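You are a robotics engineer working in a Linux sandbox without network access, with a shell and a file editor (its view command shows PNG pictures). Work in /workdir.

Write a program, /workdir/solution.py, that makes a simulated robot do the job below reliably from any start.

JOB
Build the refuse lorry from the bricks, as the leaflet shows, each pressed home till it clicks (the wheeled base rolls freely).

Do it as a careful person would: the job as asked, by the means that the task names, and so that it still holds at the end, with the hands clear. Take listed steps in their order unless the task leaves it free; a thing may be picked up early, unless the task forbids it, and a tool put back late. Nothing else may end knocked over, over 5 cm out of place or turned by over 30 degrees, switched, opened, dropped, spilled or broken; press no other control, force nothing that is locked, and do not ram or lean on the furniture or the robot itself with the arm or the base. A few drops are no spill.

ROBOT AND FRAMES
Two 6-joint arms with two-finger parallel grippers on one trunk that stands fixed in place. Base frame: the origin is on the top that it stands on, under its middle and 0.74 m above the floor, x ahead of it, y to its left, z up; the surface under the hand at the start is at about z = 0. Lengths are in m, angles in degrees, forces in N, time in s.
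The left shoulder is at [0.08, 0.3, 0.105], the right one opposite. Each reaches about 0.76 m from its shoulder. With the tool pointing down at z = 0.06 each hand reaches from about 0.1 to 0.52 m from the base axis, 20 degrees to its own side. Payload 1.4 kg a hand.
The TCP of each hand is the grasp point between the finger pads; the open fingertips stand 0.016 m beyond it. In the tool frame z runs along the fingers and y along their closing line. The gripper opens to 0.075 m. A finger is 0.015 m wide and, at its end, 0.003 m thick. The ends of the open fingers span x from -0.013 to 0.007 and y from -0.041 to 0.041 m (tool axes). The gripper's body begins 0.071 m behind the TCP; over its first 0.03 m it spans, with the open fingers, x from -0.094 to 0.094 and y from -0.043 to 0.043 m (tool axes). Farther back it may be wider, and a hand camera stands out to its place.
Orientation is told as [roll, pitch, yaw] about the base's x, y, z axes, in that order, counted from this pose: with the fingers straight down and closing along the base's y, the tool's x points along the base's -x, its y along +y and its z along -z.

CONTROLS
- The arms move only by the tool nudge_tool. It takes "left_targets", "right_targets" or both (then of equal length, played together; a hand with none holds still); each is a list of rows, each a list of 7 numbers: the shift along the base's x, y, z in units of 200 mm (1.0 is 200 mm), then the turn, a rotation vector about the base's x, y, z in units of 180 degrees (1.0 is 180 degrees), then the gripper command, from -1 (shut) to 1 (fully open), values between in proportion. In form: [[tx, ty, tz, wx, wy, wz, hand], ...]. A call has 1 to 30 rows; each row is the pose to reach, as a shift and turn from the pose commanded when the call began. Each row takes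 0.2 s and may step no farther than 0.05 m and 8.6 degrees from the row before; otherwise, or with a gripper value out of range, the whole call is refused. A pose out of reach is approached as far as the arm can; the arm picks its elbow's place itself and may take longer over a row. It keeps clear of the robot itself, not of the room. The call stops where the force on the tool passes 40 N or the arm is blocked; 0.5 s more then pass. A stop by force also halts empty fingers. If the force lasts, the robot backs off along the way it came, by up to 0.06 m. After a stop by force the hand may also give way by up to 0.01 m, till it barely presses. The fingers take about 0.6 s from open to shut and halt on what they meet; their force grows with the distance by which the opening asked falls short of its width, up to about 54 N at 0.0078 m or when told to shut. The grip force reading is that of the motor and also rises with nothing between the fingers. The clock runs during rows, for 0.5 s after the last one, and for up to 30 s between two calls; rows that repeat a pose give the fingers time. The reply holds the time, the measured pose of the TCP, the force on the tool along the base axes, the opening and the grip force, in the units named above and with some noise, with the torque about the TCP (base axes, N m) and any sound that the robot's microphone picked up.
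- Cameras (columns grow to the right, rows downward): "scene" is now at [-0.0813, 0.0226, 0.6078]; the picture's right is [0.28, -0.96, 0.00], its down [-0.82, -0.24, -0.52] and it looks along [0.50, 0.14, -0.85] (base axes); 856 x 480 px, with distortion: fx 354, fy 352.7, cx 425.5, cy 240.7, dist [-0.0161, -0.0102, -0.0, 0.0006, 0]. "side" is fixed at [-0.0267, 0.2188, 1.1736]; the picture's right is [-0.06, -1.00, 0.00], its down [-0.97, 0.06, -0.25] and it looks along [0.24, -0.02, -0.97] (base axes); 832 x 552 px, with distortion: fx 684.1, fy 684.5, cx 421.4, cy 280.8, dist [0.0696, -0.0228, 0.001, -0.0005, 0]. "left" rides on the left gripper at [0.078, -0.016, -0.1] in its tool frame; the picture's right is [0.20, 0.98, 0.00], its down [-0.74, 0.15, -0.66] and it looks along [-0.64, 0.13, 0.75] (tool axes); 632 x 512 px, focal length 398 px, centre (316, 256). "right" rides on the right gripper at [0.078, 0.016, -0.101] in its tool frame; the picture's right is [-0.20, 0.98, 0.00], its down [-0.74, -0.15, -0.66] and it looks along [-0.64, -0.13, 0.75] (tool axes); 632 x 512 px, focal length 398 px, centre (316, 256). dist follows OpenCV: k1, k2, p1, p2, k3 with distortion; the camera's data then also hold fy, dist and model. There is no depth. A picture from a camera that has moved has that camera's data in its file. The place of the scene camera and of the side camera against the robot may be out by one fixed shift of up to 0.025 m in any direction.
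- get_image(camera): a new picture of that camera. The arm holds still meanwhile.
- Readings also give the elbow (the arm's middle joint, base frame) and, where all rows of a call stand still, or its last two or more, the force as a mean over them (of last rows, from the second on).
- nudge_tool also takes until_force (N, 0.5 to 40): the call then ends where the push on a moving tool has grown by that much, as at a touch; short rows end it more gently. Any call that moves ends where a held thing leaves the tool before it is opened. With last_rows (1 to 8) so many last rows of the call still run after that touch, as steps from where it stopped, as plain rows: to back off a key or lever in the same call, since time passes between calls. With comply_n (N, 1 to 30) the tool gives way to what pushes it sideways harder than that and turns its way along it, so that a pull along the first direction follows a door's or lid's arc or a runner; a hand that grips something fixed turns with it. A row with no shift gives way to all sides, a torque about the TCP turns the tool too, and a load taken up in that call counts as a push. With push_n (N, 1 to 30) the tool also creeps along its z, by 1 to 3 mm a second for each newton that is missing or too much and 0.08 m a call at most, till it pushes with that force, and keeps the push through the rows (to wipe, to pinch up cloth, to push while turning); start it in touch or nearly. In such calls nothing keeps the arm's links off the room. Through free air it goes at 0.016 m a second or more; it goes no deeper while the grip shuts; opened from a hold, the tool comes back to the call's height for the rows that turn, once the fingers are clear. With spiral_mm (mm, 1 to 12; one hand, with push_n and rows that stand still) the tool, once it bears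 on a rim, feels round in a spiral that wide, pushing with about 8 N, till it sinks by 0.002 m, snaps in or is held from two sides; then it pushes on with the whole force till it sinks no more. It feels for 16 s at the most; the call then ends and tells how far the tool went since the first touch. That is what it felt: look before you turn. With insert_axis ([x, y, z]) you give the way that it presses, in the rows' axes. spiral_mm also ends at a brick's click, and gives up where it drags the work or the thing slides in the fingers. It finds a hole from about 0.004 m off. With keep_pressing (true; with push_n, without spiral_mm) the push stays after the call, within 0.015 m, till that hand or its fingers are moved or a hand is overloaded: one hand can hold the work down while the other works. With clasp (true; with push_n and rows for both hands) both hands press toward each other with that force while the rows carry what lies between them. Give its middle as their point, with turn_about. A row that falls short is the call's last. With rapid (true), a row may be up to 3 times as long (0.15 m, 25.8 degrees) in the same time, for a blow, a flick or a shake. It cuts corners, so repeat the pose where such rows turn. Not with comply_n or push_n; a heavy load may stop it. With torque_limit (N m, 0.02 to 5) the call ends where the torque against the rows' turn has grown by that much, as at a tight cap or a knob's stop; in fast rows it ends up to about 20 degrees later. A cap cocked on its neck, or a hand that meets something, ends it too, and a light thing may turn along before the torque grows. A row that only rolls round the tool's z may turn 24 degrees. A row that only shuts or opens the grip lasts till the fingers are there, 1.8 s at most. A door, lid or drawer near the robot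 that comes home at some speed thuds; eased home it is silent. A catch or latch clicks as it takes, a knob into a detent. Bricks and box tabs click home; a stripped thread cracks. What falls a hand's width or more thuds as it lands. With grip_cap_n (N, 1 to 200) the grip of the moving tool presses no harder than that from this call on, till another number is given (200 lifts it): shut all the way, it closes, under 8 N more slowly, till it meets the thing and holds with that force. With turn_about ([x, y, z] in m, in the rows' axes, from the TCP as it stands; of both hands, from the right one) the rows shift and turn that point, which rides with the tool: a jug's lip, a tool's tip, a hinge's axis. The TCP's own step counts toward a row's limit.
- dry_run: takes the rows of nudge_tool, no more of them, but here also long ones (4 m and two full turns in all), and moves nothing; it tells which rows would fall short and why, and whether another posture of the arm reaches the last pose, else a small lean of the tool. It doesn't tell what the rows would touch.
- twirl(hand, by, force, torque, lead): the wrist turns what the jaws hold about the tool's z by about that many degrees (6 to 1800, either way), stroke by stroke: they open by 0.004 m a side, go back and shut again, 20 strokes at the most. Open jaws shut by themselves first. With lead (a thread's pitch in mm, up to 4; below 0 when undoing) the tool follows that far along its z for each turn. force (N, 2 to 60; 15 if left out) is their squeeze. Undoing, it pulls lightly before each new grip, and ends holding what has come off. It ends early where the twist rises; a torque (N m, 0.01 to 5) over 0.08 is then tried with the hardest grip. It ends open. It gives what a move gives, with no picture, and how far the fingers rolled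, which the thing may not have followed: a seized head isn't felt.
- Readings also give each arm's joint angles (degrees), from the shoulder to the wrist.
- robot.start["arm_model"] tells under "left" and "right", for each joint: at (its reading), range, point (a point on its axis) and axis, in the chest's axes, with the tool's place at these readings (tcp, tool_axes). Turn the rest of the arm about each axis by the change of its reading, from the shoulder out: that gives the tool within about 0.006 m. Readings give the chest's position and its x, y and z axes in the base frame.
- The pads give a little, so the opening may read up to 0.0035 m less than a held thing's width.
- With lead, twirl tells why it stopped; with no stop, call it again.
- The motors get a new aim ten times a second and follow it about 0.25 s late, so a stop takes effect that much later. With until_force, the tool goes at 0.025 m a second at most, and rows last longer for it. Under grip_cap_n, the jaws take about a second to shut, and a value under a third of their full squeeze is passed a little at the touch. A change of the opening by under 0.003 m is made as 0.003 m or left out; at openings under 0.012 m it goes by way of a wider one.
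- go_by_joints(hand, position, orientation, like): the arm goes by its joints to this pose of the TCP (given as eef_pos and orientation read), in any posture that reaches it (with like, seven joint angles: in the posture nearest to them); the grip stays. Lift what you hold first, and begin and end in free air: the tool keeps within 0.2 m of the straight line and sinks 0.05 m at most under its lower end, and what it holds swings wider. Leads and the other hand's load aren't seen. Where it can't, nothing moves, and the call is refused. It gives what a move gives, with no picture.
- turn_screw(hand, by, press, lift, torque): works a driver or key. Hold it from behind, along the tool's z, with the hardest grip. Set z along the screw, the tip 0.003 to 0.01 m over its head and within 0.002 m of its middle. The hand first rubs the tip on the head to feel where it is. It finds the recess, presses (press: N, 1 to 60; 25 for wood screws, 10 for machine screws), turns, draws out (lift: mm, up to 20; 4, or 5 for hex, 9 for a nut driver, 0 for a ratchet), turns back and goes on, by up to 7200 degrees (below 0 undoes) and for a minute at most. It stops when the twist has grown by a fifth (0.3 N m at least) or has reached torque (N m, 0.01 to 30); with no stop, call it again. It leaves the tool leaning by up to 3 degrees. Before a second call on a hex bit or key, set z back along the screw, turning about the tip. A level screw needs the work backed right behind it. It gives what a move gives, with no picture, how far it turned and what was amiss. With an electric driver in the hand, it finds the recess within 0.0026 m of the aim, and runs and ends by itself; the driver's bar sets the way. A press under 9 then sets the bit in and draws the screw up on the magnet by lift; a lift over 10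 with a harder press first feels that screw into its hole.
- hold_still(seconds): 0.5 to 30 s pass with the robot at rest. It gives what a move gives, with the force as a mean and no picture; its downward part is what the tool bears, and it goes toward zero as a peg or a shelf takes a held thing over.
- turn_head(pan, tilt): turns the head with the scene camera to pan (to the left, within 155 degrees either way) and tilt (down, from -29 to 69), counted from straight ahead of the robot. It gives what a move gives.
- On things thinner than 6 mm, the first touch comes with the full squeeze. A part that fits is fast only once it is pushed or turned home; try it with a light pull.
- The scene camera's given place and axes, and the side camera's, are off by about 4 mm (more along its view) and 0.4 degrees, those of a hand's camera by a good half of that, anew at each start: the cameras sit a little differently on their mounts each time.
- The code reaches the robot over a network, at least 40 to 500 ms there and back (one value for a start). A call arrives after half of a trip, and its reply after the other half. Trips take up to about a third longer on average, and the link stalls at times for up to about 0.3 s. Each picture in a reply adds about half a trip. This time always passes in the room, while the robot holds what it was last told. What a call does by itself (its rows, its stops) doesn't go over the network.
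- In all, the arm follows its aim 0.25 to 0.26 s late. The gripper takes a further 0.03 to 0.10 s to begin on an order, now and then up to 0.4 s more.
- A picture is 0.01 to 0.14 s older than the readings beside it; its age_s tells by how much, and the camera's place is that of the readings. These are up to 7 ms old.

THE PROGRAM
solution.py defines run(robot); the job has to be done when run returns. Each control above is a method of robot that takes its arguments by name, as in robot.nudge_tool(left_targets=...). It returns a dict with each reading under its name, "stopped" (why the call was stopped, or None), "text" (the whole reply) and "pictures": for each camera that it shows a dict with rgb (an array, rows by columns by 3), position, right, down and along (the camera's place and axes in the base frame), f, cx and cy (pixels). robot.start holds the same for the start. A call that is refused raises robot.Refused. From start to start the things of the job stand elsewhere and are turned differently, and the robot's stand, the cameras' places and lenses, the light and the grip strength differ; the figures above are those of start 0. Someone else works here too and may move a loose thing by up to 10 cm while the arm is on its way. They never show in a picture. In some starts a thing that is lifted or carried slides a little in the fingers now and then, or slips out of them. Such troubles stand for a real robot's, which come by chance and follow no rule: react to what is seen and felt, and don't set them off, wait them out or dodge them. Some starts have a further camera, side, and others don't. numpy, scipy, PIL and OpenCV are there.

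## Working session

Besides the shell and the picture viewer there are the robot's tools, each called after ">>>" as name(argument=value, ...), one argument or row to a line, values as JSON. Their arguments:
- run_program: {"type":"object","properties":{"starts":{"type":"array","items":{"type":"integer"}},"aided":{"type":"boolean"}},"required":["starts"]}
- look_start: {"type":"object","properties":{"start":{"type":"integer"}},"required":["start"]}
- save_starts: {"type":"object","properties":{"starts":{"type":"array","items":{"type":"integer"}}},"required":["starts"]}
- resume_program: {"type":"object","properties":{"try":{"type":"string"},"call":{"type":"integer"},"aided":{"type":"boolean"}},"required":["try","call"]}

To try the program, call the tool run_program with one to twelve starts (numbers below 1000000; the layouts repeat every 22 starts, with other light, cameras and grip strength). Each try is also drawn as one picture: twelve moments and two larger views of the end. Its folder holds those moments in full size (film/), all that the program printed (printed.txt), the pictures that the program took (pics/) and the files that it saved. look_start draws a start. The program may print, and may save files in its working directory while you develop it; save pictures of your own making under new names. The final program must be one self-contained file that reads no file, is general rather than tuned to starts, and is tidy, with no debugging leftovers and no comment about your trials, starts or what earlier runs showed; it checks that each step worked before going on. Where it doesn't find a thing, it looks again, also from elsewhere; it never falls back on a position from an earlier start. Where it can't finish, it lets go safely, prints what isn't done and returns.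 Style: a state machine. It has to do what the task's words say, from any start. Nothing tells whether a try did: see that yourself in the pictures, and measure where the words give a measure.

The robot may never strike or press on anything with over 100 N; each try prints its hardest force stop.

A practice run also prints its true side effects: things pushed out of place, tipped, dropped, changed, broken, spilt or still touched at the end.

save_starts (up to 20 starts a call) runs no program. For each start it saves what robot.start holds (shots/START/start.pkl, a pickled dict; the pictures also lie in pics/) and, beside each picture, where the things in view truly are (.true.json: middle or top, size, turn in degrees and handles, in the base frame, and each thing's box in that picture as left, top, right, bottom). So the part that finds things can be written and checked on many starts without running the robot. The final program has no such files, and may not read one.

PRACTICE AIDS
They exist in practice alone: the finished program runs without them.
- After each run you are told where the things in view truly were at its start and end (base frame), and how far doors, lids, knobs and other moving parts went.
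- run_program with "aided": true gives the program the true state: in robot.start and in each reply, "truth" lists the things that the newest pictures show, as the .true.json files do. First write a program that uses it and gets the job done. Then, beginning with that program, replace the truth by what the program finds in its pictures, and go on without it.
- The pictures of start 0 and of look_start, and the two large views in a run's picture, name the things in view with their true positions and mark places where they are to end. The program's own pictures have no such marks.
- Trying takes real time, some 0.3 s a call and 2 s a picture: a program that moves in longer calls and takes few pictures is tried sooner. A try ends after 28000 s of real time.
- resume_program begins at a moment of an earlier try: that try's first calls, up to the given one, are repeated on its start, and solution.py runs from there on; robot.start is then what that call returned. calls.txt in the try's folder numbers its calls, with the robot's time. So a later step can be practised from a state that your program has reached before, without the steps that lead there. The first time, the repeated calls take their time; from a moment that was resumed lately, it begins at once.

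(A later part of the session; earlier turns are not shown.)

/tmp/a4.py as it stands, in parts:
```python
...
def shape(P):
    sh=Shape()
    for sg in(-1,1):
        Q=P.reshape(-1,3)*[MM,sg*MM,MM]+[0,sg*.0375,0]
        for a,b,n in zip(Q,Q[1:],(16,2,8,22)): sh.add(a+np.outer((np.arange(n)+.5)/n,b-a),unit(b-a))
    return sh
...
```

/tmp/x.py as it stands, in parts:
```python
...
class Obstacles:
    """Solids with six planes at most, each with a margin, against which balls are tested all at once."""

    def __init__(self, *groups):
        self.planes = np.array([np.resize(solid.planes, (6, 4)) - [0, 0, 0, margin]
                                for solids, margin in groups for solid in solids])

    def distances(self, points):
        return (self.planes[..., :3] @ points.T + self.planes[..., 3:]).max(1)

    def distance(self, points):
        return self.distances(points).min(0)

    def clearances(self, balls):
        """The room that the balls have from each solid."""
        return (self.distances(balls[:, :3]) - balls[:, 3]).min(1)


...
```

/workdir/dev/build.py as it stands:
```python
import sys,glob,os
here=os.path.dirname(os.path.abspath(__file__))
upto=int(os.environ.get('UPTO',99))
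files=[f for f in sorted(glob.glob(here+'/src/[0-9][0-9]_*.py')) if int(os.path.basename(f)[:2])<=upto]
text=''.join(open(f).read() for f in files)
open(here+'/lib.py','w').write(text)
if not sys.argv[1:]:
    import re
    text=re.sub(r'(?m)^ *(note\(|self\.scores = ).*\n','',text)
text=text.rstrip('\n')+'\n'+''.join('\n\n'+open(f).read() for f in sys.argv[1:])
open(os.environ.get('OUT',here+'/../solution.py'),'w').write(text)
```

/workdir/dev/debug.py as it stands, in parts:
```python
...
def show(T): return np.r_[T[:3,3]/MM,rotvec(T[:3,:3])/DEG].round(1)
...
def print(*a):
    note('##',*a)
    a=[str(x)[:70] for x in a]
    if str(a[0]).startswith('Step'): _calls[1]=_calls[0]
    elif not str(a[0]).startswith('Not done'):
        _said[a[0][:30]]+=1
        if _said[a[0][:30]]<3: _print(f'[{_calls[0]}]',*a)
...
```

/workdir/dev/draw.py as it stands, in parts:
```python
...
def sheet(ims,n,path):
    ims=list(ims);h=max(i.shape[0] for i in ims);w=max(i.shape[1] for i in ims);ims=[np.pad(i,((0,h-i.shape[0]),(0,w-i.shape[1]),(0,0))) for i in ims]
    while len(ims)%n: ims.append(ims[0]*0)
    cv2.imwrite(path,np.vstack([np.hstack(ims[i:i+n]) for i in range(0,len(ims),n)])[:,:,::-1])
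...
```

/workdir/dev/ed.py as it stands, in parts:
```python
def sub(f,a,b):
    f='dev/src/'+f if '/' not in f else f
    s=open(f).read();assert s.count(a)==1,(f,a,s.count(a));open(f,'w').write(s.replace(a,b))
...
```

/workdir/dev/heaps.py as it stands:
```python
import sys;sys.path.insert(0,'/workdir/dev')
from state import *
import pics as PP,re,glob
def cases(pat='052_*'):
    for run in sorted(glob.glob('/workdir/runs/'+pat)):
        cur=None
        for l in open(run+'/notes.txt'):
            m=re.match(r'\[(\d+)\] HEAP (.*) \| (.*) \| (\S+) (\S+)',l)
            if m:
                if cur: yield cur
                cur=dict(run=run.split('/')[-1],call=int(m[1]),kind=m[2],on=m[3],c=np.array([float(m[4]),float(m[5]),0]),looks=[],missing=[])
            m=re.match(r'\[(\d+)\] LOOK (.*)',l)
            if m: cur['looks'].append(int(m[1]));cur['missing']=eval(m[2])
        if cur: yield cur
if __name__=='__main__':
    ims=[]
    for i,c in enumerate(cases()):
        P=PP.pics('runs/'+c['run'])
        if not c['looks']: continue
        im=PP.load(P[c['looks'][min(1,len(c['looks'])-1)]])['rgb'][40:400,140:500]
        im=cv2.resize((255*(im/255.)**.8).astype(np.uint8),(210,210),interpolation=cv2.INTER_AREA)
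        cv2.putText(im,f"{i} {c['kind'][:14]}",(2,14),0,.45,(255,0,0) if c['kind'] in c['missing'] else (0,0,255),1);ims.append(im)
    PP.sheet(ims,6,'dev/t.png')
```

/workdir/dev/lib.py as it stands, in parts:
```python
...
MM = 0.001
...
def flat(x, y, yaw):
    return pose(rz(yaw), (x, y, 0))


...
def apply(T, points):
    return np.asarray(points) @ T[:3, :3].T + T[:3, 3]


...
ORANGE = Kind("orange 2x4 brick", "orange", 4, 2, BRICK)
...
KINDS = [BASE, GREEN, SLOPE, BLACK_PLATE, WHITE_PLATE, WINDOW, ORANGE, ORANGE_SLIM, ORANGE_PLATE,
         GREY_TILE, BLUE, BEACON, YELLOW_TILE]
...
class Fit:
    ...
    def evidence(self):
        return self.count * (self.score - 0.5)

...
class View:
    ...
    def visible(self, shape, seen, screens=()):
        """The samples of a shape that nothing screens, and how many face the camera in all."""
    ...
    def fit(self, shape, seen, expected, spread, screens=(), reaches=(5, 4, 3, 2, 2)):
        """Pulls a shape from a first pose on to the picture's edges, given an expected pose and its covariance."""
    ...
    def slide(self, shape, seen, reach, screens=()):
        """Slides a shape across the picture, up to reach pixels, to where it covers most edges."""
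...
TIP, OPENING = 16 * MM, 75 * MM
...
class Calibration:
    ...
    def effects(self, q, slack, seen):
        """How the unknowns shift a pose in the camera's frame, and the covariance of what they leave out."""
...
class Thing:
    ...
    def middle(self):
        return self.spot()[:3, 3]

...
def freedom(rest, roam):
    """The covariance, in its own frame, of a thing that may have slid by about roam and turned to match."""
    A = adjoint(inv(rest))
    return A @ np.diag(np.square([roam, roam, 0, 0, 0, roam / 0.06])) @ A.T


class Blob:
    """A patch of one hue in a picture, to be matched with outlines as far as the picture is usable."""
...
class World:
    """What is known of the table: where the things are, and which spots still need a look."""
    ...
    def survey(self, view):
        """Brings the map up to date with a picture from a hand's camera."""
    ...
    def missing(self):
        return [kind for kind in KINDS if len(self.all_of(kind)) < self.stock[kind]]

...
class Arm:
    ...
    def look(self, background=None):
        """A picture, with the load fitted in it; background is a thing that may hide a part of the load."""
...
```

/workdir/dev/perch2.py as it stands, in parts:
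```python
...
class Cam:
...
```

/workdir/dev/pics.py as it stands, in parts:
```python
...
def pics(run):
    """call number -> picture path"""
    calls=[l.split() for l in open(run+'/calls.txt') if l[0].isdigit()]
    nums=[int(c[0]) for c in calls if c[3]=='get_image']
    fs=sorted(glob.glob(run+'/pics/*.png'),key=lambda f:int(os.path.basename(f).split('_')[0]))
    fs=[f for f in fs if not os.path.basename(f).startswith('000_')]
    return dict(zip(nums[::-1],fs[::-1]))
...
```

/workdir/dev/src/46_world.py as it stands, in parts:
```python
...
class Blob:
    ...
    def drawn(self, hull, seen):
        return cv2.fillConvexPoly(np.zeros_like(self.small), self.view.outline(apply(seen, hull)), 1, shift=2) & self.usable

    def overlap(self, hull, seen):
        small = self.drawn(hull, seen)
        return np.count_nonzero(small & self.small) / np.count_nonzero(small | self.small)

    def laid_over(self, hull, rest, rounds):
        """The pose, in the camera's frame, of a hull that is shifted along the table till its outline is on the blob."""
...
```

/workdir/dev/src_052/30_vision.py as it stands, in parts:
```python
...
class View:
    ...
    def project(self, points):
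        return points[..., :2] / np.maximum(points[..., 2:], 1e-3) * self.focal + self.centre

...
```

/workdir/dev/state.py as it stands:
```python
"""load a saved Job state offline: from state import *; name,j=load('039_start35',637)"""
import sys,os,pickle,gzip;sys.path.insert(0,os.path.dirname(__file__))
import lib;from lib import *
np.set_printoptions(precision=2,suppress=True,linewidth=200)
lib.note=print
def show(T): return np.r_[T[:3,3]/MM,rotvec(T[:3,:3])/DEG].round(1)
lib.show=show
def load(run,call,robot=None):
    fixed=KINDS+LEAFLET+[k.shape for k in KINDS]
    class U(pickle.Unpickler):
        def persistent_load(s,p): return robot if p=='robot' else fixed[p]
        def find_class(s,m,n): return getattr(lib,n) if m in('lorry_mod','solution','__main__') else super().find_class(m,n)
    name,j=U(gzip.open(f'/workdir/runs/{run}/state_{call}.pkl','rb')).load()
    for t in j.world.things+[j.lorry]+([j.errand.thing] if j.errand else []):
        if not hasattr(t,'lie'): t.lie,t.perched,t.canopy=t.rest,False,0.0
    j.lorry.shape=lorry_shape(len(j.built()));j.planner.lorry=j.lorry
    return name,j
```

```bash
cd /workdir && export OMP_NUM_THREADS=1 && python3 - <<'E'
import sys;sys.path.insert(0,'dev')
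from ed import *
sub('dev/src/10_geometry.py','''    """Solids with six planes at most, each with a margin, against which balls are tested all at once."""

    def __init__(self, *groups):
        self.planes = np.array([np.resize(solid.planes, (6, 4)) - [0, 0, 0, margin]
''','''    """Solids, each with a margin, against which balls are tested all at once."""

    def __init__(self, *groups):
        most = max(len(solid.planes) for solids, _ in groups for solid in solids)
        self.planes = np.array([np.resize(solid.planes, (most, 4)) - [0, 0, 0, margin]
''')
E
OUT=/tmp/x.py python3 dev/build.py && time python3 dev/perch2.py && time python3 dev/perch2.py l
```

```text
0 yellow round on green 2x4 : PPPPP gone [] z 25 lean 1 left  w 0.032 tilt 1 roll -0 tips 34 0s
1 yellow tile on green 2x4 : PPPPP gone [] z 26 lean 1 left  w 0.032 tilt 1 roll -0 tips 28 0s
2 black plate on blue 2x2 b: ----- gone []
3 orange 1x4 b on window fra: FFFfF gone [] z 0 lean 90 left  w 0.064 tilt 48 roll 0 tips 9 0s
4 orange 2x4 b on blue 2x2 b: FFFFF gone [] z 0 lean 90 left  w 0.064 tilt 16 roll 0 tips 9 0s
5 orange 2x4 b on black plat: PPPPP gone [] z 11 lean 0 left  w 0.032 tilt 0 roll 0 tips 20 0s
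6 yellow tile on green 2x4 : FFFFF gone [] z 0 lean 0 right  w 0.032 tilt 0 roll 0 tips 2 0s
7 green 2x4 br on yellow rou: PPPPP gone [] z -0 lean 33 left  w 0.032 tilt 33 roll -0 tips 24 0s
8 blue 2x2 bri on grey tile: P gone [] z 6 lean 0 left  w 0.032 tilt 0 roll 0 tips 14 0s
9 blue 2x2 bri on window fra: FFFFf gone [] z 0 lean 180 left  w 0.032 tilt 16 roll 0 tips 9 0s
10 green 2x4 br on white plat: PPPPP gone [] z 0 lean 17 left  w 0.032 tilt 17 roll 7 tips 19 0s
11 white plate on orange 1x4: PPPPP gone [] z 0 lean 31 left  w 0.064 tilt 31 roll -19 tips 18 0s
12 black plate on blue 2x2 b: PPPPP gone [] z 23 lean 1 right  w 0.064 tilt 1 roll 1 tips 25 0s
13 green 2x4 br on green 2x4 : -PpPP gone [] z 0 lean 17 left  w 0.032 tilt 17 roll 7 tips 19 0s
14 black plate on orange pla: PPPPP gone [] z 10 lean 0 left  w 0.064 tilt 0 roll 0 tips 12 0s
15 yellow tile on green 2x4 : FFFFF gone [] z 0 lean 180 left  w 0.032 tilt 40 roll 0 tips 1 0s
16 green 2x4 br on white plat: PPPPP gone [] z 10 lean 0 left  w 0.064 tilt 0 roll 0 tips 19 0s
17 orange 1x4 b on yellow rou: FFFFF gone [] z 0 lean 0 left  w 0.064 tilt 0 roll 0 tips 9 0s
18 orange 1x4 b on green 2x4 : -FFFF gone [] z 0 lean 90 left  w 0.064 tilt 0 roll 0 tips 9 0s
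19 black plate on green slop: PPP gone [] z 0 lean 23 left  w 0.032 tilt 15 roll -1 tips 14 0s
20 orange 2x4 b on blue 2x2 b: ----- gone []
21 orange 1x4 b on green 2x4 : PPPPP gone [] z 1 lean 33 left  w 0.016 tilt 9 roll 5 tips 13 0s
22 green 2x4 br on white plat: PPP gone [] z 1 lean 21 left  w 0.064 tilt 21 roll 0 tips 15 0s
23 orange 2x4 b on grey tile: PPPPP gone [] z 7 lean 0 left  w 0.064 tilt 0 roll -0 tips 16 0s
24 green 2x4 br on white plat: PPPPP gone [] z 11 lean 0 left  w 0.064 tilt 0 roll 0 tips 20 0s
25 green 2x4 br on blue 2x2 b: FFFFF gone [] z 0 lean 90 left  w 0.064 tilt 0 roll 0 tips 9 0s
26 green 2x4 br on yellow til: PPPP gone [] z 1 lean 7 left  w 0.032 tilt 7 roll -0 tips 14 0s
27 black plate on blue 2x2 b: FFFFF gone [] z 0 lean 0 left  w 0.064 tilt 8 roll 0 tips 2 0s
28 orange 1x4 b on yellow rou: FFFFF gone [] z 0 lean 0 left  w 0.064 tilt 0 roll 0 tips 9 0s
0 green 2x4 br on lorry0: PPPpppp gone [] z 37 lean 0 left  w 0.064 tilt 0 roll -0 tips 46 0s
1 white plate on lorry5: ------- gone []
2 black plate on lorry2: ------- gone []
3 green 2x4 br on lorry8: ---F gone [] z 0 lean 90 left  w 0.0 tilt 15 roll 0 tips 32 0s
4 orange 1x4 b on lorry12: ---PPPP gone [] z 100 lean 2 left  w 0.016 tilt 16 roll 2 tips 109 0s
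5 orange 2x4 b on lorry4: PPPpppp gone [] z 42 lean 1 left  w 0.064 tilt 1 roll 1 tips 51 0s
6 green 2x4 br on lorry7: F gone [] z 0 lean 180 left  w 0.064 tilt 48 roll 0 tips 9 0s
7 orange plate on lorry15: -F gone [] z 0 lean 0 left  w 0.064 tilt 8 roll 0 tips 2 0s
8 orange 2x4 b on lorry4: PPppppp gone [] z 55 lean 0 left  w 0.064 tilt 0 roll 0 tips 64 0s
9 white plate on lorry6: PPPP gone [] z 42 lean 0 left  w 0.064 tilt 0 roll -0 tips 44 0s
10 blue 2x2 bri on lorry16: F gone [] z 0 lean 90 left  w 0.0 tilt 0 roll 0 tips 32 0s
11 green 2x4 br on lorry1: F gone [] z 0 lean 0 left  w 0.064 tilt 16 roll 0 tips 9 0s
12 green 2x4 br on lorry10: -F gone ['orange pl'] z 0 lean 180 left orange 1x4 brick w 0.016 tilt 40 roll 0 tips 9 2s
13 blue 2x2 bri on lorry16: --F gone [] z 0 lean 0 left  w 0.032 tilt 0 roll 0 tips 9 0s
14 green 2x4 br on lorry0: PPPpppp gone [] z 37 lean 1 left  w 0.064 tilt 1 roll 1 tips 46 0s
15 orange 2x4 b on lorry4: PPppppp gone [] z 39 lean 36 left  w 0.064 tilt 36 roll -1 tips 55 0s
16 white plate on lorry5: F gone [] z 0 lean 180 left  w 0.032 tilt 16 roll 0 tips 2 0s
17 grey tile on lorry14: -Ffff gone [] z 0 lean 180 left  w 0.064 tilt 40 roll 0 tips 1 0s
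18 orange 2x4 b on lorry4: -PPpppp gone [] z -0 lean 20 right  w 0.064 tilt 12 roll 0 tips 14 0s
real	0m28.515s
user	0m54.191s
sys	0m1.005s

real	0m19.778s
user	0m38.226s
sys	0m0.442s
```

```bash
cd /workdir && export OMP_NUM_THREADS=1 && cat > /tmp/f.py <<'E'
import sys;sys.path.insert(0,'/workdir/dev')
from heaps import *
C=list(cases());ims=[]
for i in (2,20):
    c=C[i];P=PP.pics('runs/'+c['run']);print(c)
    for n in c['looks'][:4]:
        im=PP.load(P[n])['rgb'][20:420,116:516];ims.append((255*(im/255.)**.8).astype(np.uint8)[::1,::1].copy())
PP.sheet([cv2.resize(i,(320,320),interpolation=cv2.INTER_AREA) for i in ims],4,'dev/t.png')
E
python3 /tmp/f.py
```

```text
{'run': '052_start220', 'call': 113, 'kind': 'black plate', 'on': 'blue 2x2 brick', 'c': array([ 0.29, -0.17,  0.  ]), 'looks': [115, 117, 120, 124, 128], 'missing': ['green 2x4 brick', 'black plate', 'yellow round brick', 'yellow tile']}
{'run': '052_start223', 'call': 226, 'kind': 'orange 2x4 brick', 'on': 'blue 2x2 brick', 'c': array([ 0.38, -0.14,  0.  ]), 'looks': [228, 230, 232, 235, 238], 'missing': ['green 2x4 brick', 'black plate', 'white plate', 'orange 2x4 brick']}
```

View /workdir/dev/t.png

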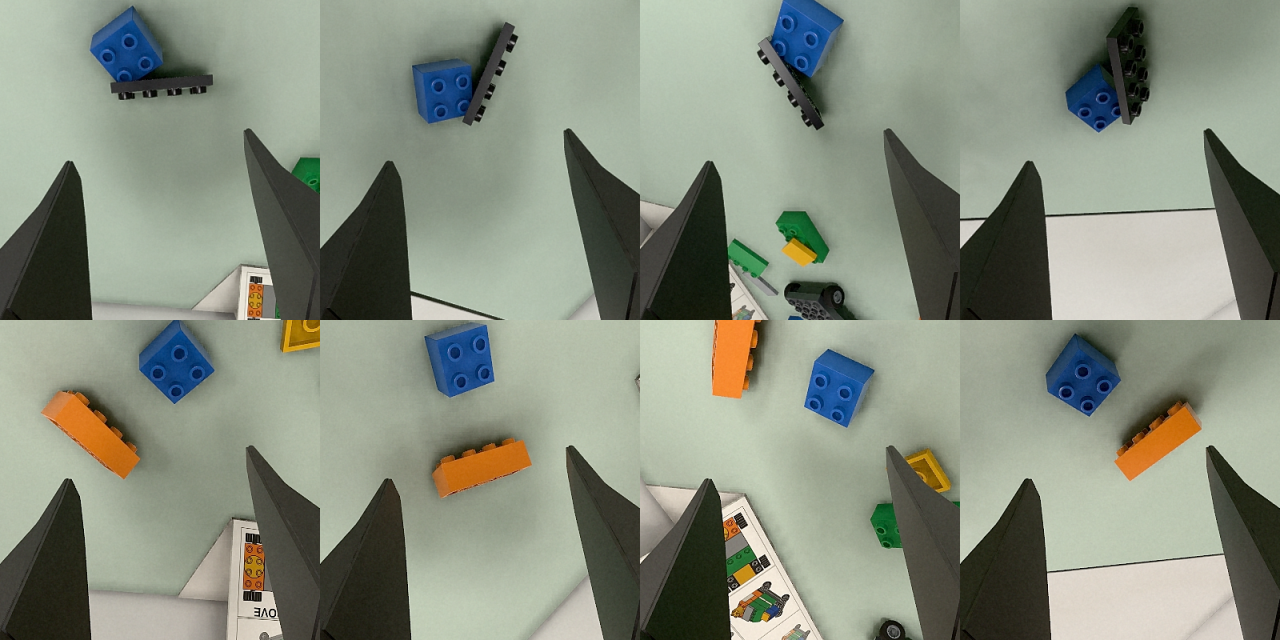

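```bash
cd /workdir && export OMP_NUM_THREADS=1 && cat > /tmp/g.py <<'E'
import sys;sys.path.insert(0,'/workdir/dev')
from perch2 import *
import lib
C=list(cases())
og=World.guess
def guess(s,blob,shape,rest,turns,effort=1):
    f=og(s,blob,shape,rest,turns,effort);k=next((k.name for k in KINDS if k.shape is shape),'?')
    if k.split()[0]==COL: print('   guess',k,round(rest[2,2],1),round(rest[2,0],1),round(f.score,2),round(f.share,2),f.count,round(f.evidence(),2))
    return f
World.guess=guess
of=Blob.fit_freely
def ff(s,kind,ceil):
    f,lie=of(s,kind,ceil);print('   free',kind.name,round(f.score,2),round(f.share,2),f.count,s.middle.round());return f,lie
Blob.fit_freely=ff
for i in (20,2):
    c=C[i];COL=c['kind'].split()[0]
    name,j=load(c['run'],c['call']);w=j.world;P=PP.pics('runs/'+c['run']);A={a.side:a for a in j.arms};kind=next(k for k in KINDS if k.name==c['kind'])
    w.fallen=Counter({kind:1});old=set(w.things)
    for n in c['looks'][:4]:
        side=P[n].split('_')[-1][:-4]
        a=A[side];a.robot=Cam(PP.load(P[n]));a.load=None;a.gap=OPENING;v=a.look();w.survey(v)
        print(n,[(t.kind.name,t.middle().round(2)) for t in w.things if t not in old],[k.name for k in w.missing()])
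E
python3 /tmp/g.py; sed -n 1,210p dev/src/30_vision.py | grep -n "def evidence" -A6
```

```text
   free orange 2x4 brick 0.55 1.0 505 [231. 159.]
   guess orange 2x4 brick 1.0 0.0 0.0 0.0 0 -0.0
   guess orange 2x4 brick 0.0 0.0 0.0 0.0 0 -0.0
   guess orange 2x4 brick -1.0 0.0 0.0 0.0 0 -0.0
   guess orange 2x4 brick 0.0 -1.0 0.0 0.0 0 -0.0
   guess orange 1x4 brick 1.0 0.0 0.0 0.0 0 -0.0
   guess orange plate 1.0 0.0 0.0 0.0 0 -0.0
228 [] ['green 2x4 brick', 'black plate', 'white plate', 'orange 2x4 brick']
   free orange 2x4 brick 0.72 1.0 562 [316. 202.]
   guess orange 2x4 brick 1.0 0.0 0.0 0.0 0 -0.0
   guess orange 2x4 brick 0.0 0.0 0.0 0.0 0 -0.0
   guess orange 2x4 brick -1.0 0.0 0.0 0.0 0 -0.0
   guess orange 2x4 brick 0.0 -1.0 0.0 0.0 0 -0.0
   guess orange 1x4 brick 1.0 0.0 0.0 0.0 0 -0.0
   guess orange plate 1.0 0.0 0.0 0.0 0 -0.0
230 [] ['green 2x4 brick', 'black plate', 'white plate', 'orange 2x4 brick']
   free orange 2x4 brick 0.66 0.75 469 [234.  53.]
   guess orange 2x4 brick 1.0 0.0 0.0 0.0 0 -0.0
   guess orange 2x4 brick 0.0 0.0 0.0 0.0 0 -0.0
   guess orange 2x4 brick -1.0 0.0 0.0 0.0 0 -0.0
   guess orange 2x4 brick 0.0 -1.0 0.0 0.0 0 -0.0
   guess orange 1x4 brick 1.0 0.0 0.0 0.0 0 -0.0
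   guess orange plate 1.0 0.0 0.0 0.0 0 -0.0
232 [] ['green 2x4 brick', 'black plate', 'white plate', 'orange 2x4 brick']
   free orange 2x4 brick 0.73 1.0 625 [362. 169.]
   guess orange 2x4 brick 1.0 0.0 0.0 0.0 0 -0.0
   guess orange 2x4 brick 0.0 0.0 0.0 0.0 0 -0.0
   guess orange 2x4 brick -1.0 0.0 0.0 0.0 0 -0.0
   guess orange 2x4 brick 0.0 -1.0 0.0 0.0 0 -0.0
   guess orange 1x4 brick 1.0 0.0 0.0 0.0 0 -0.0
   guess orange plate 1.0 0.0 0.0 0.0 0 -0.0
235 [] ['green 2x4 brick', 'black plate', 'white plate', 'orange 2x4 brick']
   free black plate 0.66 1.0 603 [324. 124.]
   guess black plate 1.0 0.0 0.0 0.0 0 -0.0
   guess black plate 0.0 0.0 0.0 0.0 0 -0.0
   guess black plate -1.0 0.0 0.0 0.0 0 -0.0
115 [] ['black plate', 'yellow round brick', 'yellow tile']
   free black plate 0.69 1.0 604 [330. 111.]
   guess black plate 1.0 0.0 0.0 0.0 0 -0.0
   guess black plate 0.0 0.0 0.0 0.0 0 -0.0
   guess black plate -1.0 0.0 0.0 0.0 0 -0.0
117 [] ['black plate', 'yellow round brick', 'yellow tile']
   free black plate 0.61 1.0 603 [308. 129.]
   guess black plate 1.0 0.0 0.0 0.0 0 -0.0
   guess black plate 0.0 0.0 0.0 0.0 0 -0.0
   guess black plate -1.0 0.0 0.0 0.0 0 -0.0
120 [] ['black plate', 'yellow round brick', 'yellow tile']
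   free black plate 0.0 0.0 0 [324. 114.]
   guess black plate 1.0 0.0 0.0 0.0 0 -0.0
   guess black plate 0.0 0.0 0.0 0.0 0 -0.0
   guess black plate -1.0 0.0 0.0 0.0 0 -0.0
124 [] ['black plate', 'yellow round brick', 'yellow tile']
12:    def evidence(self):
13-        return self.count * (self.score - 0.5)
14-
15-    def pull(self, expected):
16-        """The picture's own measure of the way from an expected pose, times the information."""
17-        return self.tension + self.information @ log6(inv(expected) @ self.seen)
18-
```

```bash
cd /workdir && export OMP_NUM_THREADS=1 && cat > /tmp/g2.py <<'E'
import sys;sys.path.insert(0,'/workdir/dev')
from perch2 import *
C=list(cases())
og=World.guess
def guess(s,blob,shape,rest,turns,effort=1):
    view,hull=blob.view,shape.hull()
    poses=[blob.laid_over(hull, flat(0, 0, turn) @ rest, 3 * effort) for turn in turns]
    ov=np.array([blob.overlap(hull,p) for p in poses]);print('  ',next((k.name for k in KINDS if k.shape is shape),'?'),blob.area,blob.middle.round(),ov.max().round(2),blob.drawn(hull,poses[ov.argmax()]).sum(),(view.camera@poses[ov.argmax()])[:3,3].round(3))
    return og(s,blob,shape,rest,turns,effort)
World.guess=guess
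c=C[20]
name,j=load(c['run'],c['call']);w=j.world;P=PP.pics('runs/'+c['run']);A={a.side:a for a in j.arms};kind=next(k for k in KINDS if k.name==c['kind'])
w.fallen=Counter({kind:1});old=set(w.things)
print([(t.kind.name,t.middle().round(2)) for t in w.things])
for n in c['looks'][:2]:
    side=P[n].split('_')[-1][:-4]
    a=A[side];a.robot=Cam(PP.load(P[n]));a.load=None;a.gap=OPENING;v=a.look();w.survey(v)
E
python3 /tmp/g2.py; diff <(sed -n '/def guess/,/return max/p' dev/src_049/46_world.py) /dev/null
```

```text
[('green 2x4 brick', array([0.17, 0.67, 0.  ])), ('wheeled base', array([0.34, 0.22, 0.  ])), ('green 2x4 brick', array([ 0.32, -0.02,  0.  ])), ('orange plate', array([0.26, 0.09, 0.  ])), ('green 2x4 brick', array([0.28, 0.4 , 0.  ])), ('white plate', array([0.14, 0.41, 0.  ])), ('blue 2x2 brick', array([0.32, 0.66, 0.  ])), ('grey tile', array([0.47, 0.6 , 0.  ])), ('window frame', array([0.54, 0.47, 0.  ])), ('green 2x4 brick', array([0.1 , 0.14, 0.  ])), ('yellow round brick', array([0.36, 0.34, 0.  ])), ('blue 2x2 brick', array([ 0.36, -0.14,  0.  ])), ('yellow tile', array([ 0.32, -0.06,  0.  ])), ('black plate', array([0.29, 0.1 , 0.  ])), ('orange 1x4 brick', array([0.35, 0.32, 0.  ])), ('orange 1x4 brick', array([0.31, 0.42, 0.  ])), ('green sloped brick', array([0.17, 0.03, 0.  ]))]
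   orange 2x4 brick 377.0 [231. 159.] 0.72 493 [ 0.42 -0.17  0.  ]
   orange 2x4 brick 377.0 [231. 159.] 0.74 491 [ 0.43 -0.18  0.02]
   orange 2x4 brick 377.0 [231. 159.] 0.7 512 [ 0.42 -0.17  0.02]
   orange 2x4 brick 377.0 [231. 159.] 0.47 490 [ 0.4  -0.18  0.03]
   orange 1x4 brick 377.0 [231. 159.] 0.85 329 [ 0.42 -0.17  0.  ]
   orange plate 377.0 [231. 159.] 0.8 360 [ 0.43 -0.17  0.  ]
   orange 2x4 brick 328.0 [316. 202.] 0.67 437 [ 0.42 -0.18  0.  ]
   orange 2x4 brick 328.0 [316. 202.] 0.72 437 [ 0.41 -0.17  0.02]
   orange 2x4 brick 328.0 [316. 202.] 0.69 459 [ 0.42 -0.18  0.02]
   orange 2x4 brick 328.0 [316. 202.] 0.43 482 [ 0.39 -0.17  0.03]
   orange 1x4 brick 328.0 [316. 202.] 0.85 285 [ 0.42 -0.18  0.  ]
   orange plate 328.0 [316. 202.] 0.75 327 [ 0.43 -0.18  0.  ]
1,35d0
<     def guess(self, view, blob, usable, shape, rest, turns, effort=1):
<         """The best fit of a shape to a blob, starting from the turns and places at which their outlines agree."""
<         corners = shape.corners()
<         corners = corners[ConvexHull(corners).vertices]
<         level = apply(rest, corners)[:, 2].max() / 2
<         blob, usable = (mask[::4, ::4].astype(np.uint8) for mask in (blob, usable))
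< 
<         def drawn(seen):
<             return cv2.fillConvexPoly(np.zeros_like(blob), view.outline(apply(seen, corners)), 1, shift=2) & usable
< 
<         def middle(mask):
<             moments = cv2.moments(mask)
<             return view.on_level(4 * np.array([moments["m10"], moments["m01"]]) / moments["m00"], level)
< 
<         def overlap(seen):
<             mask = drawn(seen)
<             return np.count_nonzero(mask & blob) / np.count_nonzero(mask | blob)
< 
<         poses, target = [], middle(blob)
<         for turn in turns:
<             seen = inv(view.camera) @ flat(*target[:2], turn) @ rest
<             for _ in range(3 * effort):
<                 mask = drawn(seen)
<                 if mask.any():
<                     seen = inv(view.camera) @ shift(*target - middle(mask)) @ view.camera @ seen
<             poses.append(seen)
<         overlaps = np.array([overlap(seen) for seen in poses])
<         chosen = [poses[i] for i in np.argsort(-overlaps)[:12 * effort] if overlaps[i] > max(0.45, overlaps.max() - 0.12)]
<         starts = sorted(((*view.slide(shape, seen, 12 * effort ** 2), seen) for seen in chosen), key=lambda s: -s[0])
<         fits = [Fit(poses[0])]
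<         for _, start, seen in starts[:3 * effort]:
<             slopes, noise = view.calibration.effects(view.q, view.slack, seen)
<             spread = self.estimate.spread(view.calibration.index, slopes) + noise + freedom(rest, 20 * MM)
<             fits.append(view.fit(shape, start, seen, spread))
<         return max((fit for fit in fits if fit.count == 0 or overlap(fit.seen) > 0.5), key=Fit.evidence)
```

```bash
cd /workdir && export OMP_NUM_THREADS=1 && cat > /tmp/f.py <<'E'
import sys;sys.path.insert(0,'/workdir/dev')
from heaps import *
C=list(cases());ims=[]
c=C[20];P=PP.pics('runs/'+c['run'])
for n,(x,y) in zip([228,230,235],[(231,159),(316,202),(362,169)]):
    im=PP.load(P[n])['rgb'][y-90:y+90,x-90:x+90];ims.append(cv2.resize((255*(im/255.)**.8).astype(np.uint8),(360,360),interpolation=cv2.INTER_CUBIC))
PP.sheet(ims,3,'dev/t.png')
E
python3 /tmp/f.py; grep -n "HEAP\|held\|fallen\|##" runs/052_start223/notes.txt | tail -20 | cut -c1-170; tail -30 runs/052_start223/printed.txt | cut -c1-200
```

```text
5:[56] ## reach: the green sloped brick is not where it was
13:[67] held 0.0629 0.69 [ 0.3 -0.8  0.6  0.2 -0.3  0. ]
14:[70] HEAP black plate | orange plate | 0.283 0.094
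26:[92] held 0.0308 0.94 [ 1.2 -0.2  1.3 -0.2  0.3  0. ]
27:[95] HEAP yellow tile | green 2x4 brick | 0.303 -0.036
37:[111] ## reach: the left arm has no free way
45:[124] held 0.0626 0.8 [-0.4 -2.   1.  -1.3 -0.  -0.4]
46:[128] HEAP green 2x4 brick | white plate | 0.258 0.534
58:[150] held 0.0624 0.8 [-0.5 -0.8 -0.3 -1.8  0.   0. ]
59:[153] HEAP orange 1x4 brick | yellow round brick | 0.35 0.324
71:[173] held 0.0624 0.78 [-0.5 -2.8  1.  -0.1  0.4  0.1]
72:[176] HEAP orange 1x4 brick | green 2x4 brick | 0.285 0.421
84:[203] held 0.0627 0.69 [ 0.2  2.6  1.2  1.  -0.1 -0.1]
85:[206] HEAP black plate | green sloped brick | 0.189 0.021
95:[223] held 0.0626 0.87 [ 0.  -1.3  1.  -0.6 -0.5 -0.3]
96:[226] HEAP orange 2x4 brick | blue 2x2 brick | 0.383 -0.141
[56] reach: the green sloped brick is not where it was
[111] reach: the left arm has no free way
CAP
placed 0 clicks 0 calls 238 cpu 29
```

View /workdir/dev/t.png

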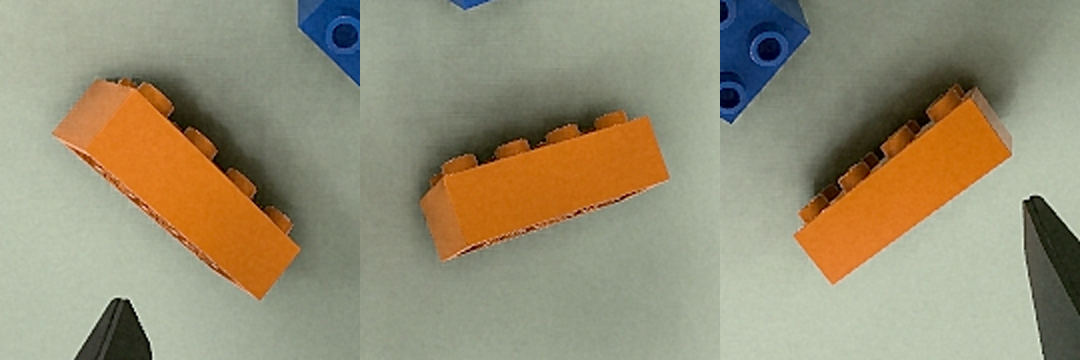

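```bash
cd /workdir && export OMP_NUM_THREADS=1 && cat > /tmp/g3.py <<'E'
import sys;sys.path.insert(0,'/workdir/dev')
from perch2 import *
C=list(cases())
of=Blob.fit_freely;ims=[]
def draw(view,shape,seen,mid):
    im=cv2.resize(view_rgb,None,fx=2,fy=2,interpolation=cv2.INTER_CUBIC)
    for p in view.project(apply(seen,shape.points)): cv2.circle(im,(int(p[0]*2+.5),int(p[1]*2+.5)),0,(0,0,255),-1)
    x,y=(mid*2).astype(int);ims.append(im[max(y-180,0):y+180,max(x-180,0):x+180])
def ff(s,kind,ceil):
    f,lie=of(s,kind,ceil);T=s.view.camera@f.seen;print('   free',kind.name,round(f.score,2),round(f.share,2),f.count,show(T),apply(T,kind.shape.hull())[:,2].min(),s.view.camera[:3,3],ceil);draw(s.view,kind.shape,f.seen,s.middle);return f,lie
Blob.fit_freely=ff
c=C[20]
name,j=load(c['run'],c['call']);w=j.world;P=PP.pics('runs/'+c['run']);A={a.side:a for a in j.arms};kind=next(k for k in KINDS if k.name==c['kind'])
w.fallen=Counter({kind:1});old=set(w.things)
for n in (228,230,235):
    side=P[n].split('_')[-1][:-4];print(side)
    a=A[side];pic=PP.load(P[n]);view_rgb=pic['rgb'];a.robot=Cam(pic);a.load=None;a.gap=OPENING;v=a.look();w.survey(v)
    for t in w.things:
        if t.last_seen==w.looks: print('     seen',t.kind.name,t.middle().round(3))
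PP.sheet(ims,3,'dev/t.png')
E
grep -n "def \|^class " dev/src/30_vision.py; python3 /tmp/g3.py
```

```text
5:class Fit:
8:    def __init__(self, seen, information=np.zeros((6, 6)), tension=np.zeros(6), score=0.0, count=0, share=0.0):
12:    def evidence(self):
15:    def pull(self, expected):
20:def camera_pose(picture):
25:def grown(mask, pixels):
29:class View:
34:    def __init__(self, picture):
49:    def project(self, points):
52:    def rays(self, pixels):
56:    def on_level(self, pixels, z=0.0):
60:    def sample(self, image, points, camera=None):
67:    def outline(self, points):
70:    def silhouette(self, points):
76:    def colours(self):
94:    def shade(self, mask):
99:    def unscreened(self):
107:    def visible(self, shape, seen, screens=()):
122:    def edges_near(self, shape, index, seen, reach):
144:    def fit(self, shape, seen, expected, spread, screens=(), reaches=(5, 4, 3, 2, 2)):
166:    def edge_maps(self):
180:    def slide(self, shape, seen, reach, screens=()):
201:def behind_studs(points, tops, eye):
right
   free orange 2x4 brick 0.55 1.0 505 [ 414.1 -166.2    5.5   69.8   22.7   61.2] -0.017268014919454254 [ 0.27 -0.17  0.2 ] 0.042699999999999995
     seen green 2x4 brick [ 0.32 -0.02  0.  ]
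     seen blue 2x2 brick [ 0.36 -0.14  0.  ]
     seen yellow tile [ 0.32 -0.06  0.  ]
right
   free orange 2x4 brick 0.72 1.0 562 [ 401.9 -191.8   43.1 -137.8   36.7   66.8] 0.004220157396663489 [ 0.27 -0.17  0.2 ] 0.042699999999999995
     seen blue 2x2 brick [ 0.36 -0.14  0.  ]
right
   free orange 2x4 brick 0.71 1.0 375 [ 424.8 -183.6   24.4   61.  -131.7  -63.6] -4.9700531738201825e-05 [ 0.33 -0.03  0.19] 0.042699999999999995
     seen blue 2x2 brick [ 0.36 -0.14  0.  ]
```

View /workdir/dev/t.png

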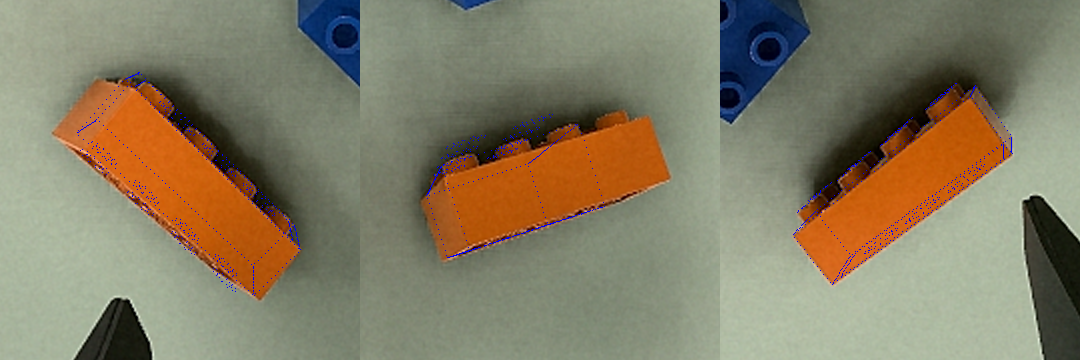

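```bash
cd /workdir && sed -n 29,210p dev/src/30_vision.py
```

```text
class View:
    """One picture, free of distortion, with the means to tell its colours and fit shapes to its edges."""

    MARGIN = 100

    def __init__(self, picture):
        self.focal = picture["f"]
        self.centre = np.array([picture["cx"], picture["cy"]]) - 0.5
        self.rgb = np.ascontiguousarray(picture["rgb"])
        self.height, self.width = self.rgb.shape[:2]
        if picture.get("dist") is not None:
            ideal = np.array([[self.focal, 0, self.centre[0]], [0, self.focal, self.centre[1]], [0, 0, 1]])
            real = ideal.copy()
            real[1, 1] = picture.get("fy", self.focal)
            self.rgb = cv2.undistort(self.rgb, real, np.array(picture["dist"], float), None, ideal)
        self.camera = camera_pose(picture)
        self.smooth = cv2.GaussianBlur(self.rgb.astype(np.float32), (0, 0), 0.7) + 25
        self.last_row = self.height - 4
        self.screens = []

    def project(self, points):
        return points[..., :2] / np.maximum(points[..., 2:], 1e-3) * self.focal + self.centre

    def rays(self, pixels):
        pixels = np.asarray(pixels, float)
        return np.concatenate([(pixels - self.centre) / self.focal, np.ones_like(pixels[..., :1])], -1)

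    def on_level(self, pixels, z=0.0):
        rays = self.rays(pixels) @ self.camera[:3, :3].T
        return self.camera[:3, 3] + rays * (z - self.camera[2, 3]) / np.minimum(rays[..., 2:], -1e-3)

    def sample(self, image, points, camera=None):
        """The image's values where it shows these points of the room; 0 for points out of view."""
        pixels = self.project(apply(inv(self.camera if camera is None else camera), points))
        inside = (pixels >= 0).all(-1) & (pixels < [self.width - 1, self.last_row]).all(-1)
        pixels = np.round(pixels * inside[..., None]).astype(int)
        return image[pixels[..., 1], pixels[..., 0]] * inside

    def outline(self, points):
        return cv2.convexHull(np.clip(self.project(points), -2000, 2000).round().astype(np.int32))

    def silhouette(self, points):
        """The mask of the hull of some points in the camera's frame."""
        mask = np.zeros((self.height, self.width), np.uint8)
        return cv2.fillConvexPoly(mask, self.outline(points), 1) > 0

    @cached_property
    def colours(self):
        """A mask for each colour, told by how it differs from the pale green of the table."""
        red, green, blue = cv2.split(np.log(cv2.GaussianBlur(self.smooth, (0, 0), 0.8) - 17))
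        traits = [green - (red + blue) / 2, red - blue, red - green, (red + green + blue) / 3]
        samples = np.array([trait[::4, ::4].ravel() for trait in traits])
        samples, usual = samples[:, (samples[0] > 0.04) & (samples[0] < 0.22) & (samples[3] > 4.2)], [0.1, 0, -0.1, 5]
        if samples.shape[1] > 200:
            # Under a green cast the walls are among the samples too; the table is the greener part.
            usual = np.median(samples[:, samples[0] > np.percentile(samples[0], 85) - 0.065], axis=1)
        tint, warmth, redness, light = (trait - np.float32(value) for trait, value in zip(traits, usual))
        warm, cold = warmth > 0.6, (warmth < -0.5) & (warmth < redness - 0.3)
        orange = warm & (redness - 0.1 > 0.24 * warmth)
        verdant = (tint > 0.25) & ~warm & ~cold
        plain = ((tint < -0.032) | (light < -1.1)) & ~grown(warm | cold | verdant, 2)
        return {"orange": orange, "yellow": warm & ~orange, "blue": cold, "green": verdant, "plain": plain,
                "black": plain & (light < -1.65),
                "table": (tint > -0.05) & (tint < 0.15) & (np.abs(warmth) < 0.3) & (light > -1.1)}

    def shade(self, mask):
        """Dark or pale. Glare can make a black part's top look white, but never its sides and hollows."""
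        return "dark" if self.colours["black"][mask].mean() > 0.03 else "pale"

    @cached_property
    def unscreened(self):
        """The mask of what the hand, and what it holds, leave open."""
        hidden = np.zeros((self.height, self.width), bool)
        hidden[self.last_row:] = True
        for solid in self.screens:
            hidden |= self.silhouette(solid.corners)
        return ~grown(hidden, 14)

    def visible(self, shape, seen, screens=()):
        """The samples of a shape that nothing screens, and how many face the camera in all."""
        eye = inv(seen)[:3, 3]
        index = np.arange(len(shape.points))
        for solid in shape.solids:
            index = index[~solid.hides(shape.points[index], eye, -0.15 * MM)]
        if shape.studs:
            index = index[~behind_studs(shape.points[index], np.array(shape.studs), eye)]
        facing = len(index)
        pixels = self.project(apply(seen, shape.points[index]))
        index = index[(pixels > 3).all(1) & (pixels < [self.width - 4, self.last_row]).all(1)]
        for solid in list(self.screens) + list(screens):
            index = index[~solid.hides(apply(seen, shape.points[index]), np.zeros(3), 1 * MM)]
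        return index, facing

    def edges_near(self, shape, index, seen, reach):
        """For each sample: its point, the edge's normal, the way to the nearest edge, and its strength."""
        points = apply(seen, shape.points[index])
        pixels = self.project(points)
        along = unit(self.project(points + shape.tangents[index] @ seen[:3, :3].T * 1e-4) - pixels)
        normals = np.c_[-along[:, 1], along[:, 0]]
        brighter = self.project(points + shape.brighter[index] @ seen[:3, :3].T * 1e-4) - pixels
        sign = np.sign((brighter * normals).sum(1))[:, None]
        steps = np.arange(-reach - 1, reach + 1.01, 0.5)
        grid = (pixels[:, None] + steps[None, :, None] * normals[:, None]).astype(np.float32)
        profile = cv2.remap(self.smooth, grid[..., 0], grid[..., 1], cv2.INTER_CUBIC, borderMode=cv2.BORDER_REPLICATE)
        profile /= profile.mean(1, keepdims=True)
        change, steps = profile[:, 2:] - profile[:, :-2], steps[1:-1]
        slope = np.where(sign != 0, np.maximum(change.sum(2) * sign / 3 ** 0.5, 0), np.linalg.norm(change, axis=2))
        peaks = (slope[:, 1:-1] >= slope[:, :-2]) & (slope[:, 1:-1] > slope[:, 2:])
        merit = peaks * np.sqrt(slope[:, 1:-1]) * np.exp(-(steps[1:-1] / reach) ** 2)
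        best, row = merit.argmax(1) + 1, np.arange(len(index))
        before, top, after = slope[row, best - 1], slope[row, best], slope[row, best + 1]
        strength = (merit.max(1) > 0) * top ** 2 / (top ** 2 + 0.05 ** 2)
        offset = steps[best] + 0.25 * (before - after) / np.minimum(before - 2 * top + after, -1e-6)
        return points, normals, np.where(strength > 0, offset, 0), strength

    def fit(self, shape, seen, expected, spread, screens=(), reaches=(5, 4, 3, 2, 2)):
        """Pulls a shape from a first pose on to the picture's edges, given an expected pose and its covariance."""
        weight = np.linalg.inv(spread)
        for turn, reach in enumerate(reaches):
            if turn in (0, len(reaches) - 2):
                index, facing = self.visible(shape, seen, screens)
                if len(index) < 25:
                    return Fit(seen)
            points, normals, offset, strength = self.edges_near(shape, index, seen, reach)
            pull = np.c_[normals, -(normals * points[:, :2]).sum(1) / points[:, 2]] * self.focal / points[:, 2:]
            pull = pull @ seen[:3, :3]
            J = np.c_[pull, np.cross(shape.points[index], pull)]
            step, home = np.zeros(6), log6(inv(seen) @ expected)
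            for _ in range(3):
                trust = 0.25 * strength / (1 + ((offset - J @ step) / (0.25 * reach)) ** 2)
                information = J.T @ (J * trust[:, None])
                step = np.linalg.solve(information + weight, J.T @ (trust * offset) + weight @ home)
            seen = seen @ exp6(step)
        score = np.mean(strength * np.exp(-((offset - J @ step) / 1.2) ** 2))
        return Fit(seen, information, weight @ (step - home), score, len(index), len(index) / facing)

    @cached_property
    def edge_maps(self):
        """Edge strength in eight directions, at half size and with a blank margin."""
        tone = np.log(self.smooth)
        gx, gy = cv2.Sobel(tone, -1, 1, 0) / 8, cv2.Sobel(tone, -1, 0, 1) / 8
        xx, xy, yy = (np.einsum("ijk,ijk->ij", a, b) for a, b in ((gx, gx), (gx, gy), (gy, gy)))
        scale = 1 / (xx + yy + 0.04 ** 2)
        cos, sin, total = (xx - yy) * scale, 2 * xy * scale, (xx + yy) * scale
        maps = []
        for a in np.arange(8, dtype=np.float32) * np.float32(np.pi / 4):
            strength = np.maximum(cos * np.cos(a) + sin * np.sin(a) - 0.3 * total, 0) / 0.7
            strength = cv2.dilate(strength, np.ones((3, 3)))
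            maps.append(np.pad(cv2.resize(strength, None, fx=0.5, fy=0.5, interpolation=cv2.INTER_AREA), self.MARGIN))
        return np.array(maps, np.float32)

    def slide(self, shape, seen, reach, screens=()):
        """Slides a shape across the picture, up to reach pixels, to where it covers most edges."""
        radius = int(min(reach, 180) / 2)
        index, _ = self.visible(shape, seen, screens)
        if len(index) < 25:
            return 0.0, seen
        index = index[np.linspace(0, len(index) - 1, min(300, len(index))).astype(int)]
        points = apply(seen, shape.points[index])
        pixels = self.project(points)
        along = self.project(points + shape.tangents[index] @ seen[:3, :3].T * 1e-4) - pixels
        bins = np.round(np.arctan2(along[:, 0], -along[:, 1]) / (np.pi / 8)).astype(int) % 8
        size = 2 * radius + 1
        votes = np.zeros((size, size), np.float32)
        for b, (u, v) in zip(bins, np.round((pixels - 0.5) / 2).astype(int) + self.MARGIN - radius):
            votes += self.edge_maps[b, v:v + size, u:u + size]
        v, u = np.unravel_index(votes.argmax(), votes.shape)
        middle = pixels.mean(0)
        old, new = unit(self.rays(middle)), unit(self.rays(middle + 2 * np.array([u - radius, v - radius])))
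        return votes.max() / len(index), exp6(np.r_[0, 0, 0, np.cross(old, new)]) @ seen


def behind_studs(points, tops, eye):
    """Which points the studs with these tops hide from the eye."""
    rays = eye - points
    rise = np.maximum(rays[:, 2:], 1e-6)
    low = np.maximum((tops[:, 2] - STUD - points[:, 2:]) / rise, 0)
    high = (tops[:, 2] - points[:, 2:]) / rise
    gap = tops[None, :, :2] - points[:, None, :2]
    nearest = (gap * rays[:, None, :2]).sum(2) / ((rays[:, :2] ** 2).sum(1, keepdims=True) + 1e-12)
    miss = gap - np.clip(nearest, low, np.maximum(high, low))[..., None] * rays[:, None, :2]
    return (((miss ** 2).sum(2) < STUD_OUTER ** 2) & (high * rise > 0.3 * MM)).any(1)
```

```bash
cd /workdir && export OMP_NUM_THREADS=1 && cat > /tmp/g4.py <<'E'
import sys;sys.path.insert(0,'/workdir/dev')
from perch2 import *
C=list(cases())
ims=[]
def draw(view,shape,seen,mid):
    im=cv2.resize(view.rgb,None,fx=2,fy=2,interpolation=cv2.INTER_CUBIC)
    idx,_=view.visible(shape,seen)
    for p in view.project(apply(seen,shape.points[idx])): cv2.circle(im,(int(p[0]*2+.5),int(p[1]*2+.5)),0,(0,0,255),-1)
    x,y=(mid*2).astype(int);ims.append(im[max(y-180,0):y+180,max(x-180,0):x+180])
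og=World.guess
def guess(s,blob,shape,rest,turns,effort=1):
    if shape is ORANGE.shape and abs(rest[2,1])>.9:
        view,hull=blob.view,shape.hull()
        poses = [blob.laid_over(hull, flat(0, 0, turn) @ rest, 3 * effort) for turn in turns]
        overlaps = np.array([blob.overlap(hull, seen) for seen in poses])
        chosen = [poses[i] for i in np.argsort(-overlaps)[:12 * effort] if overlaps[i] > max(0.45, overlaps.max() - 0.12)]
        starts = sorted(((*view.slide(shape, seen, 12 * effort ** 2), seen) for seen in chosen), key=lambda s: -s[0])
        F=[]
        for v, start, seen in starts[:6]:
            slopes, noise = view.calibration.effects(view.q, view.slack, seen)
            spread = s.estimate.spread(view.calibration.index, slopes) + noise + freedom(rest, 20 * MM)
            f=view.fit(shape, start, seen, spread);F.append(f);print('   ',round(v,2),round(f.score,2),f.count,show(view.camera@f.seen))
        print(np.sqrt(np.diag(spread)))
        draw(view,shape,max(F,key=lambda f:f.score).seen,blob.middle)
    return og(s,blob,shape,rest,turns,effort)
World.guess=guess
c=C[20]
name,j=load(c['run'],c['call']);w=j.world;P=PP.pics('runs/'+c['run']);A={a.side:a for a in j.arms};kind=next(k for k in KINDS if k.name==c['kind'])
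w.fallen=Counter({kind:1});old=set(w.things)
for n in (228,230,235):
    side=P[n].split('_')[-1][:-4];print(side)
    a=A[side];pic=PP.load(P[n]);view_rgb=pic['rgb'];a.robot=Cam(pic);a.load=None;a.gap=OPENING;v=a.look();w.survey(v)
PP.sheet(ims,3,'dev/t.png')
E
python3 /tmp/g4.py
```

```text
right
    0.59 0.43 471 [ 403.1 -166.1   15.9   83.4   39.8   39.9]
    0.55 0.4 479 [ 404.3 -165.7   16.    84.8   35.4   35.5]
    0.53 0.32 381 [ 422.3 -180.1   15.3   46.7  -96.3  -96.3]
    0.52 0.38 463 [ 403.9 -167.6   15.7   81.3   45.7   45.8]
    0.49 0.3 381 [ 423.9 -177.4   15.5   41.4 -101.1 -101.1]
    0.48 0.34 455 [ 402.6 -173.7   15.7   78.5   52.3   52.3]
[0.02 0.   0.02 0.   0.33 0.  ]
right
    0.55 0.45 463 [ 406.9 -168.3   15.5   83.3   40.4   40.3]
    0.53 0.38 463 [ 401.4 -174.6   15.7   81.5   45.3   45.3]
    0.52 0.29 382 [ 423.  -181.1   15.2   47.2  -95.8  -95.8]
    0.52 0.4 479 [ 405.3 -166.7   15.7   84.8   35.4   35.4]
    0.51 0.36 455 [ 402.1 -176.8   15.4   78.7   51.9   51.8]
    0.5 0.31 381 [ 419.8 -184.    15.3   42.8  -99.8  -99.8]
[0.02 0.   0.02 0.01 0.33 0.  ]
right
    0.59 0.49 439 [ 407.4 -168.9   15.1   83.6   39.5   39.3]
    0.59 0.43 439 [ 408.3 -168.5   15.7   84.5   36.5   36.5]
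    0.54 0.4 397 [ 422.4 -181.3   15.1   45.2  -97.6  -97.6]
    0.54 0.4 409 [ 408.4 -166.5   16.    86.3   30.1   30.2]
    0.53 0.39 397 [ 422.3 -181.9   15.2   44.4  -98.4  -98.4]
    0.53 0.39 447 [ 404.4 -167.7   15.6   80.8   47.1   47.1]
[0.02 0.   0.02 0.   0.33 0.01]
```

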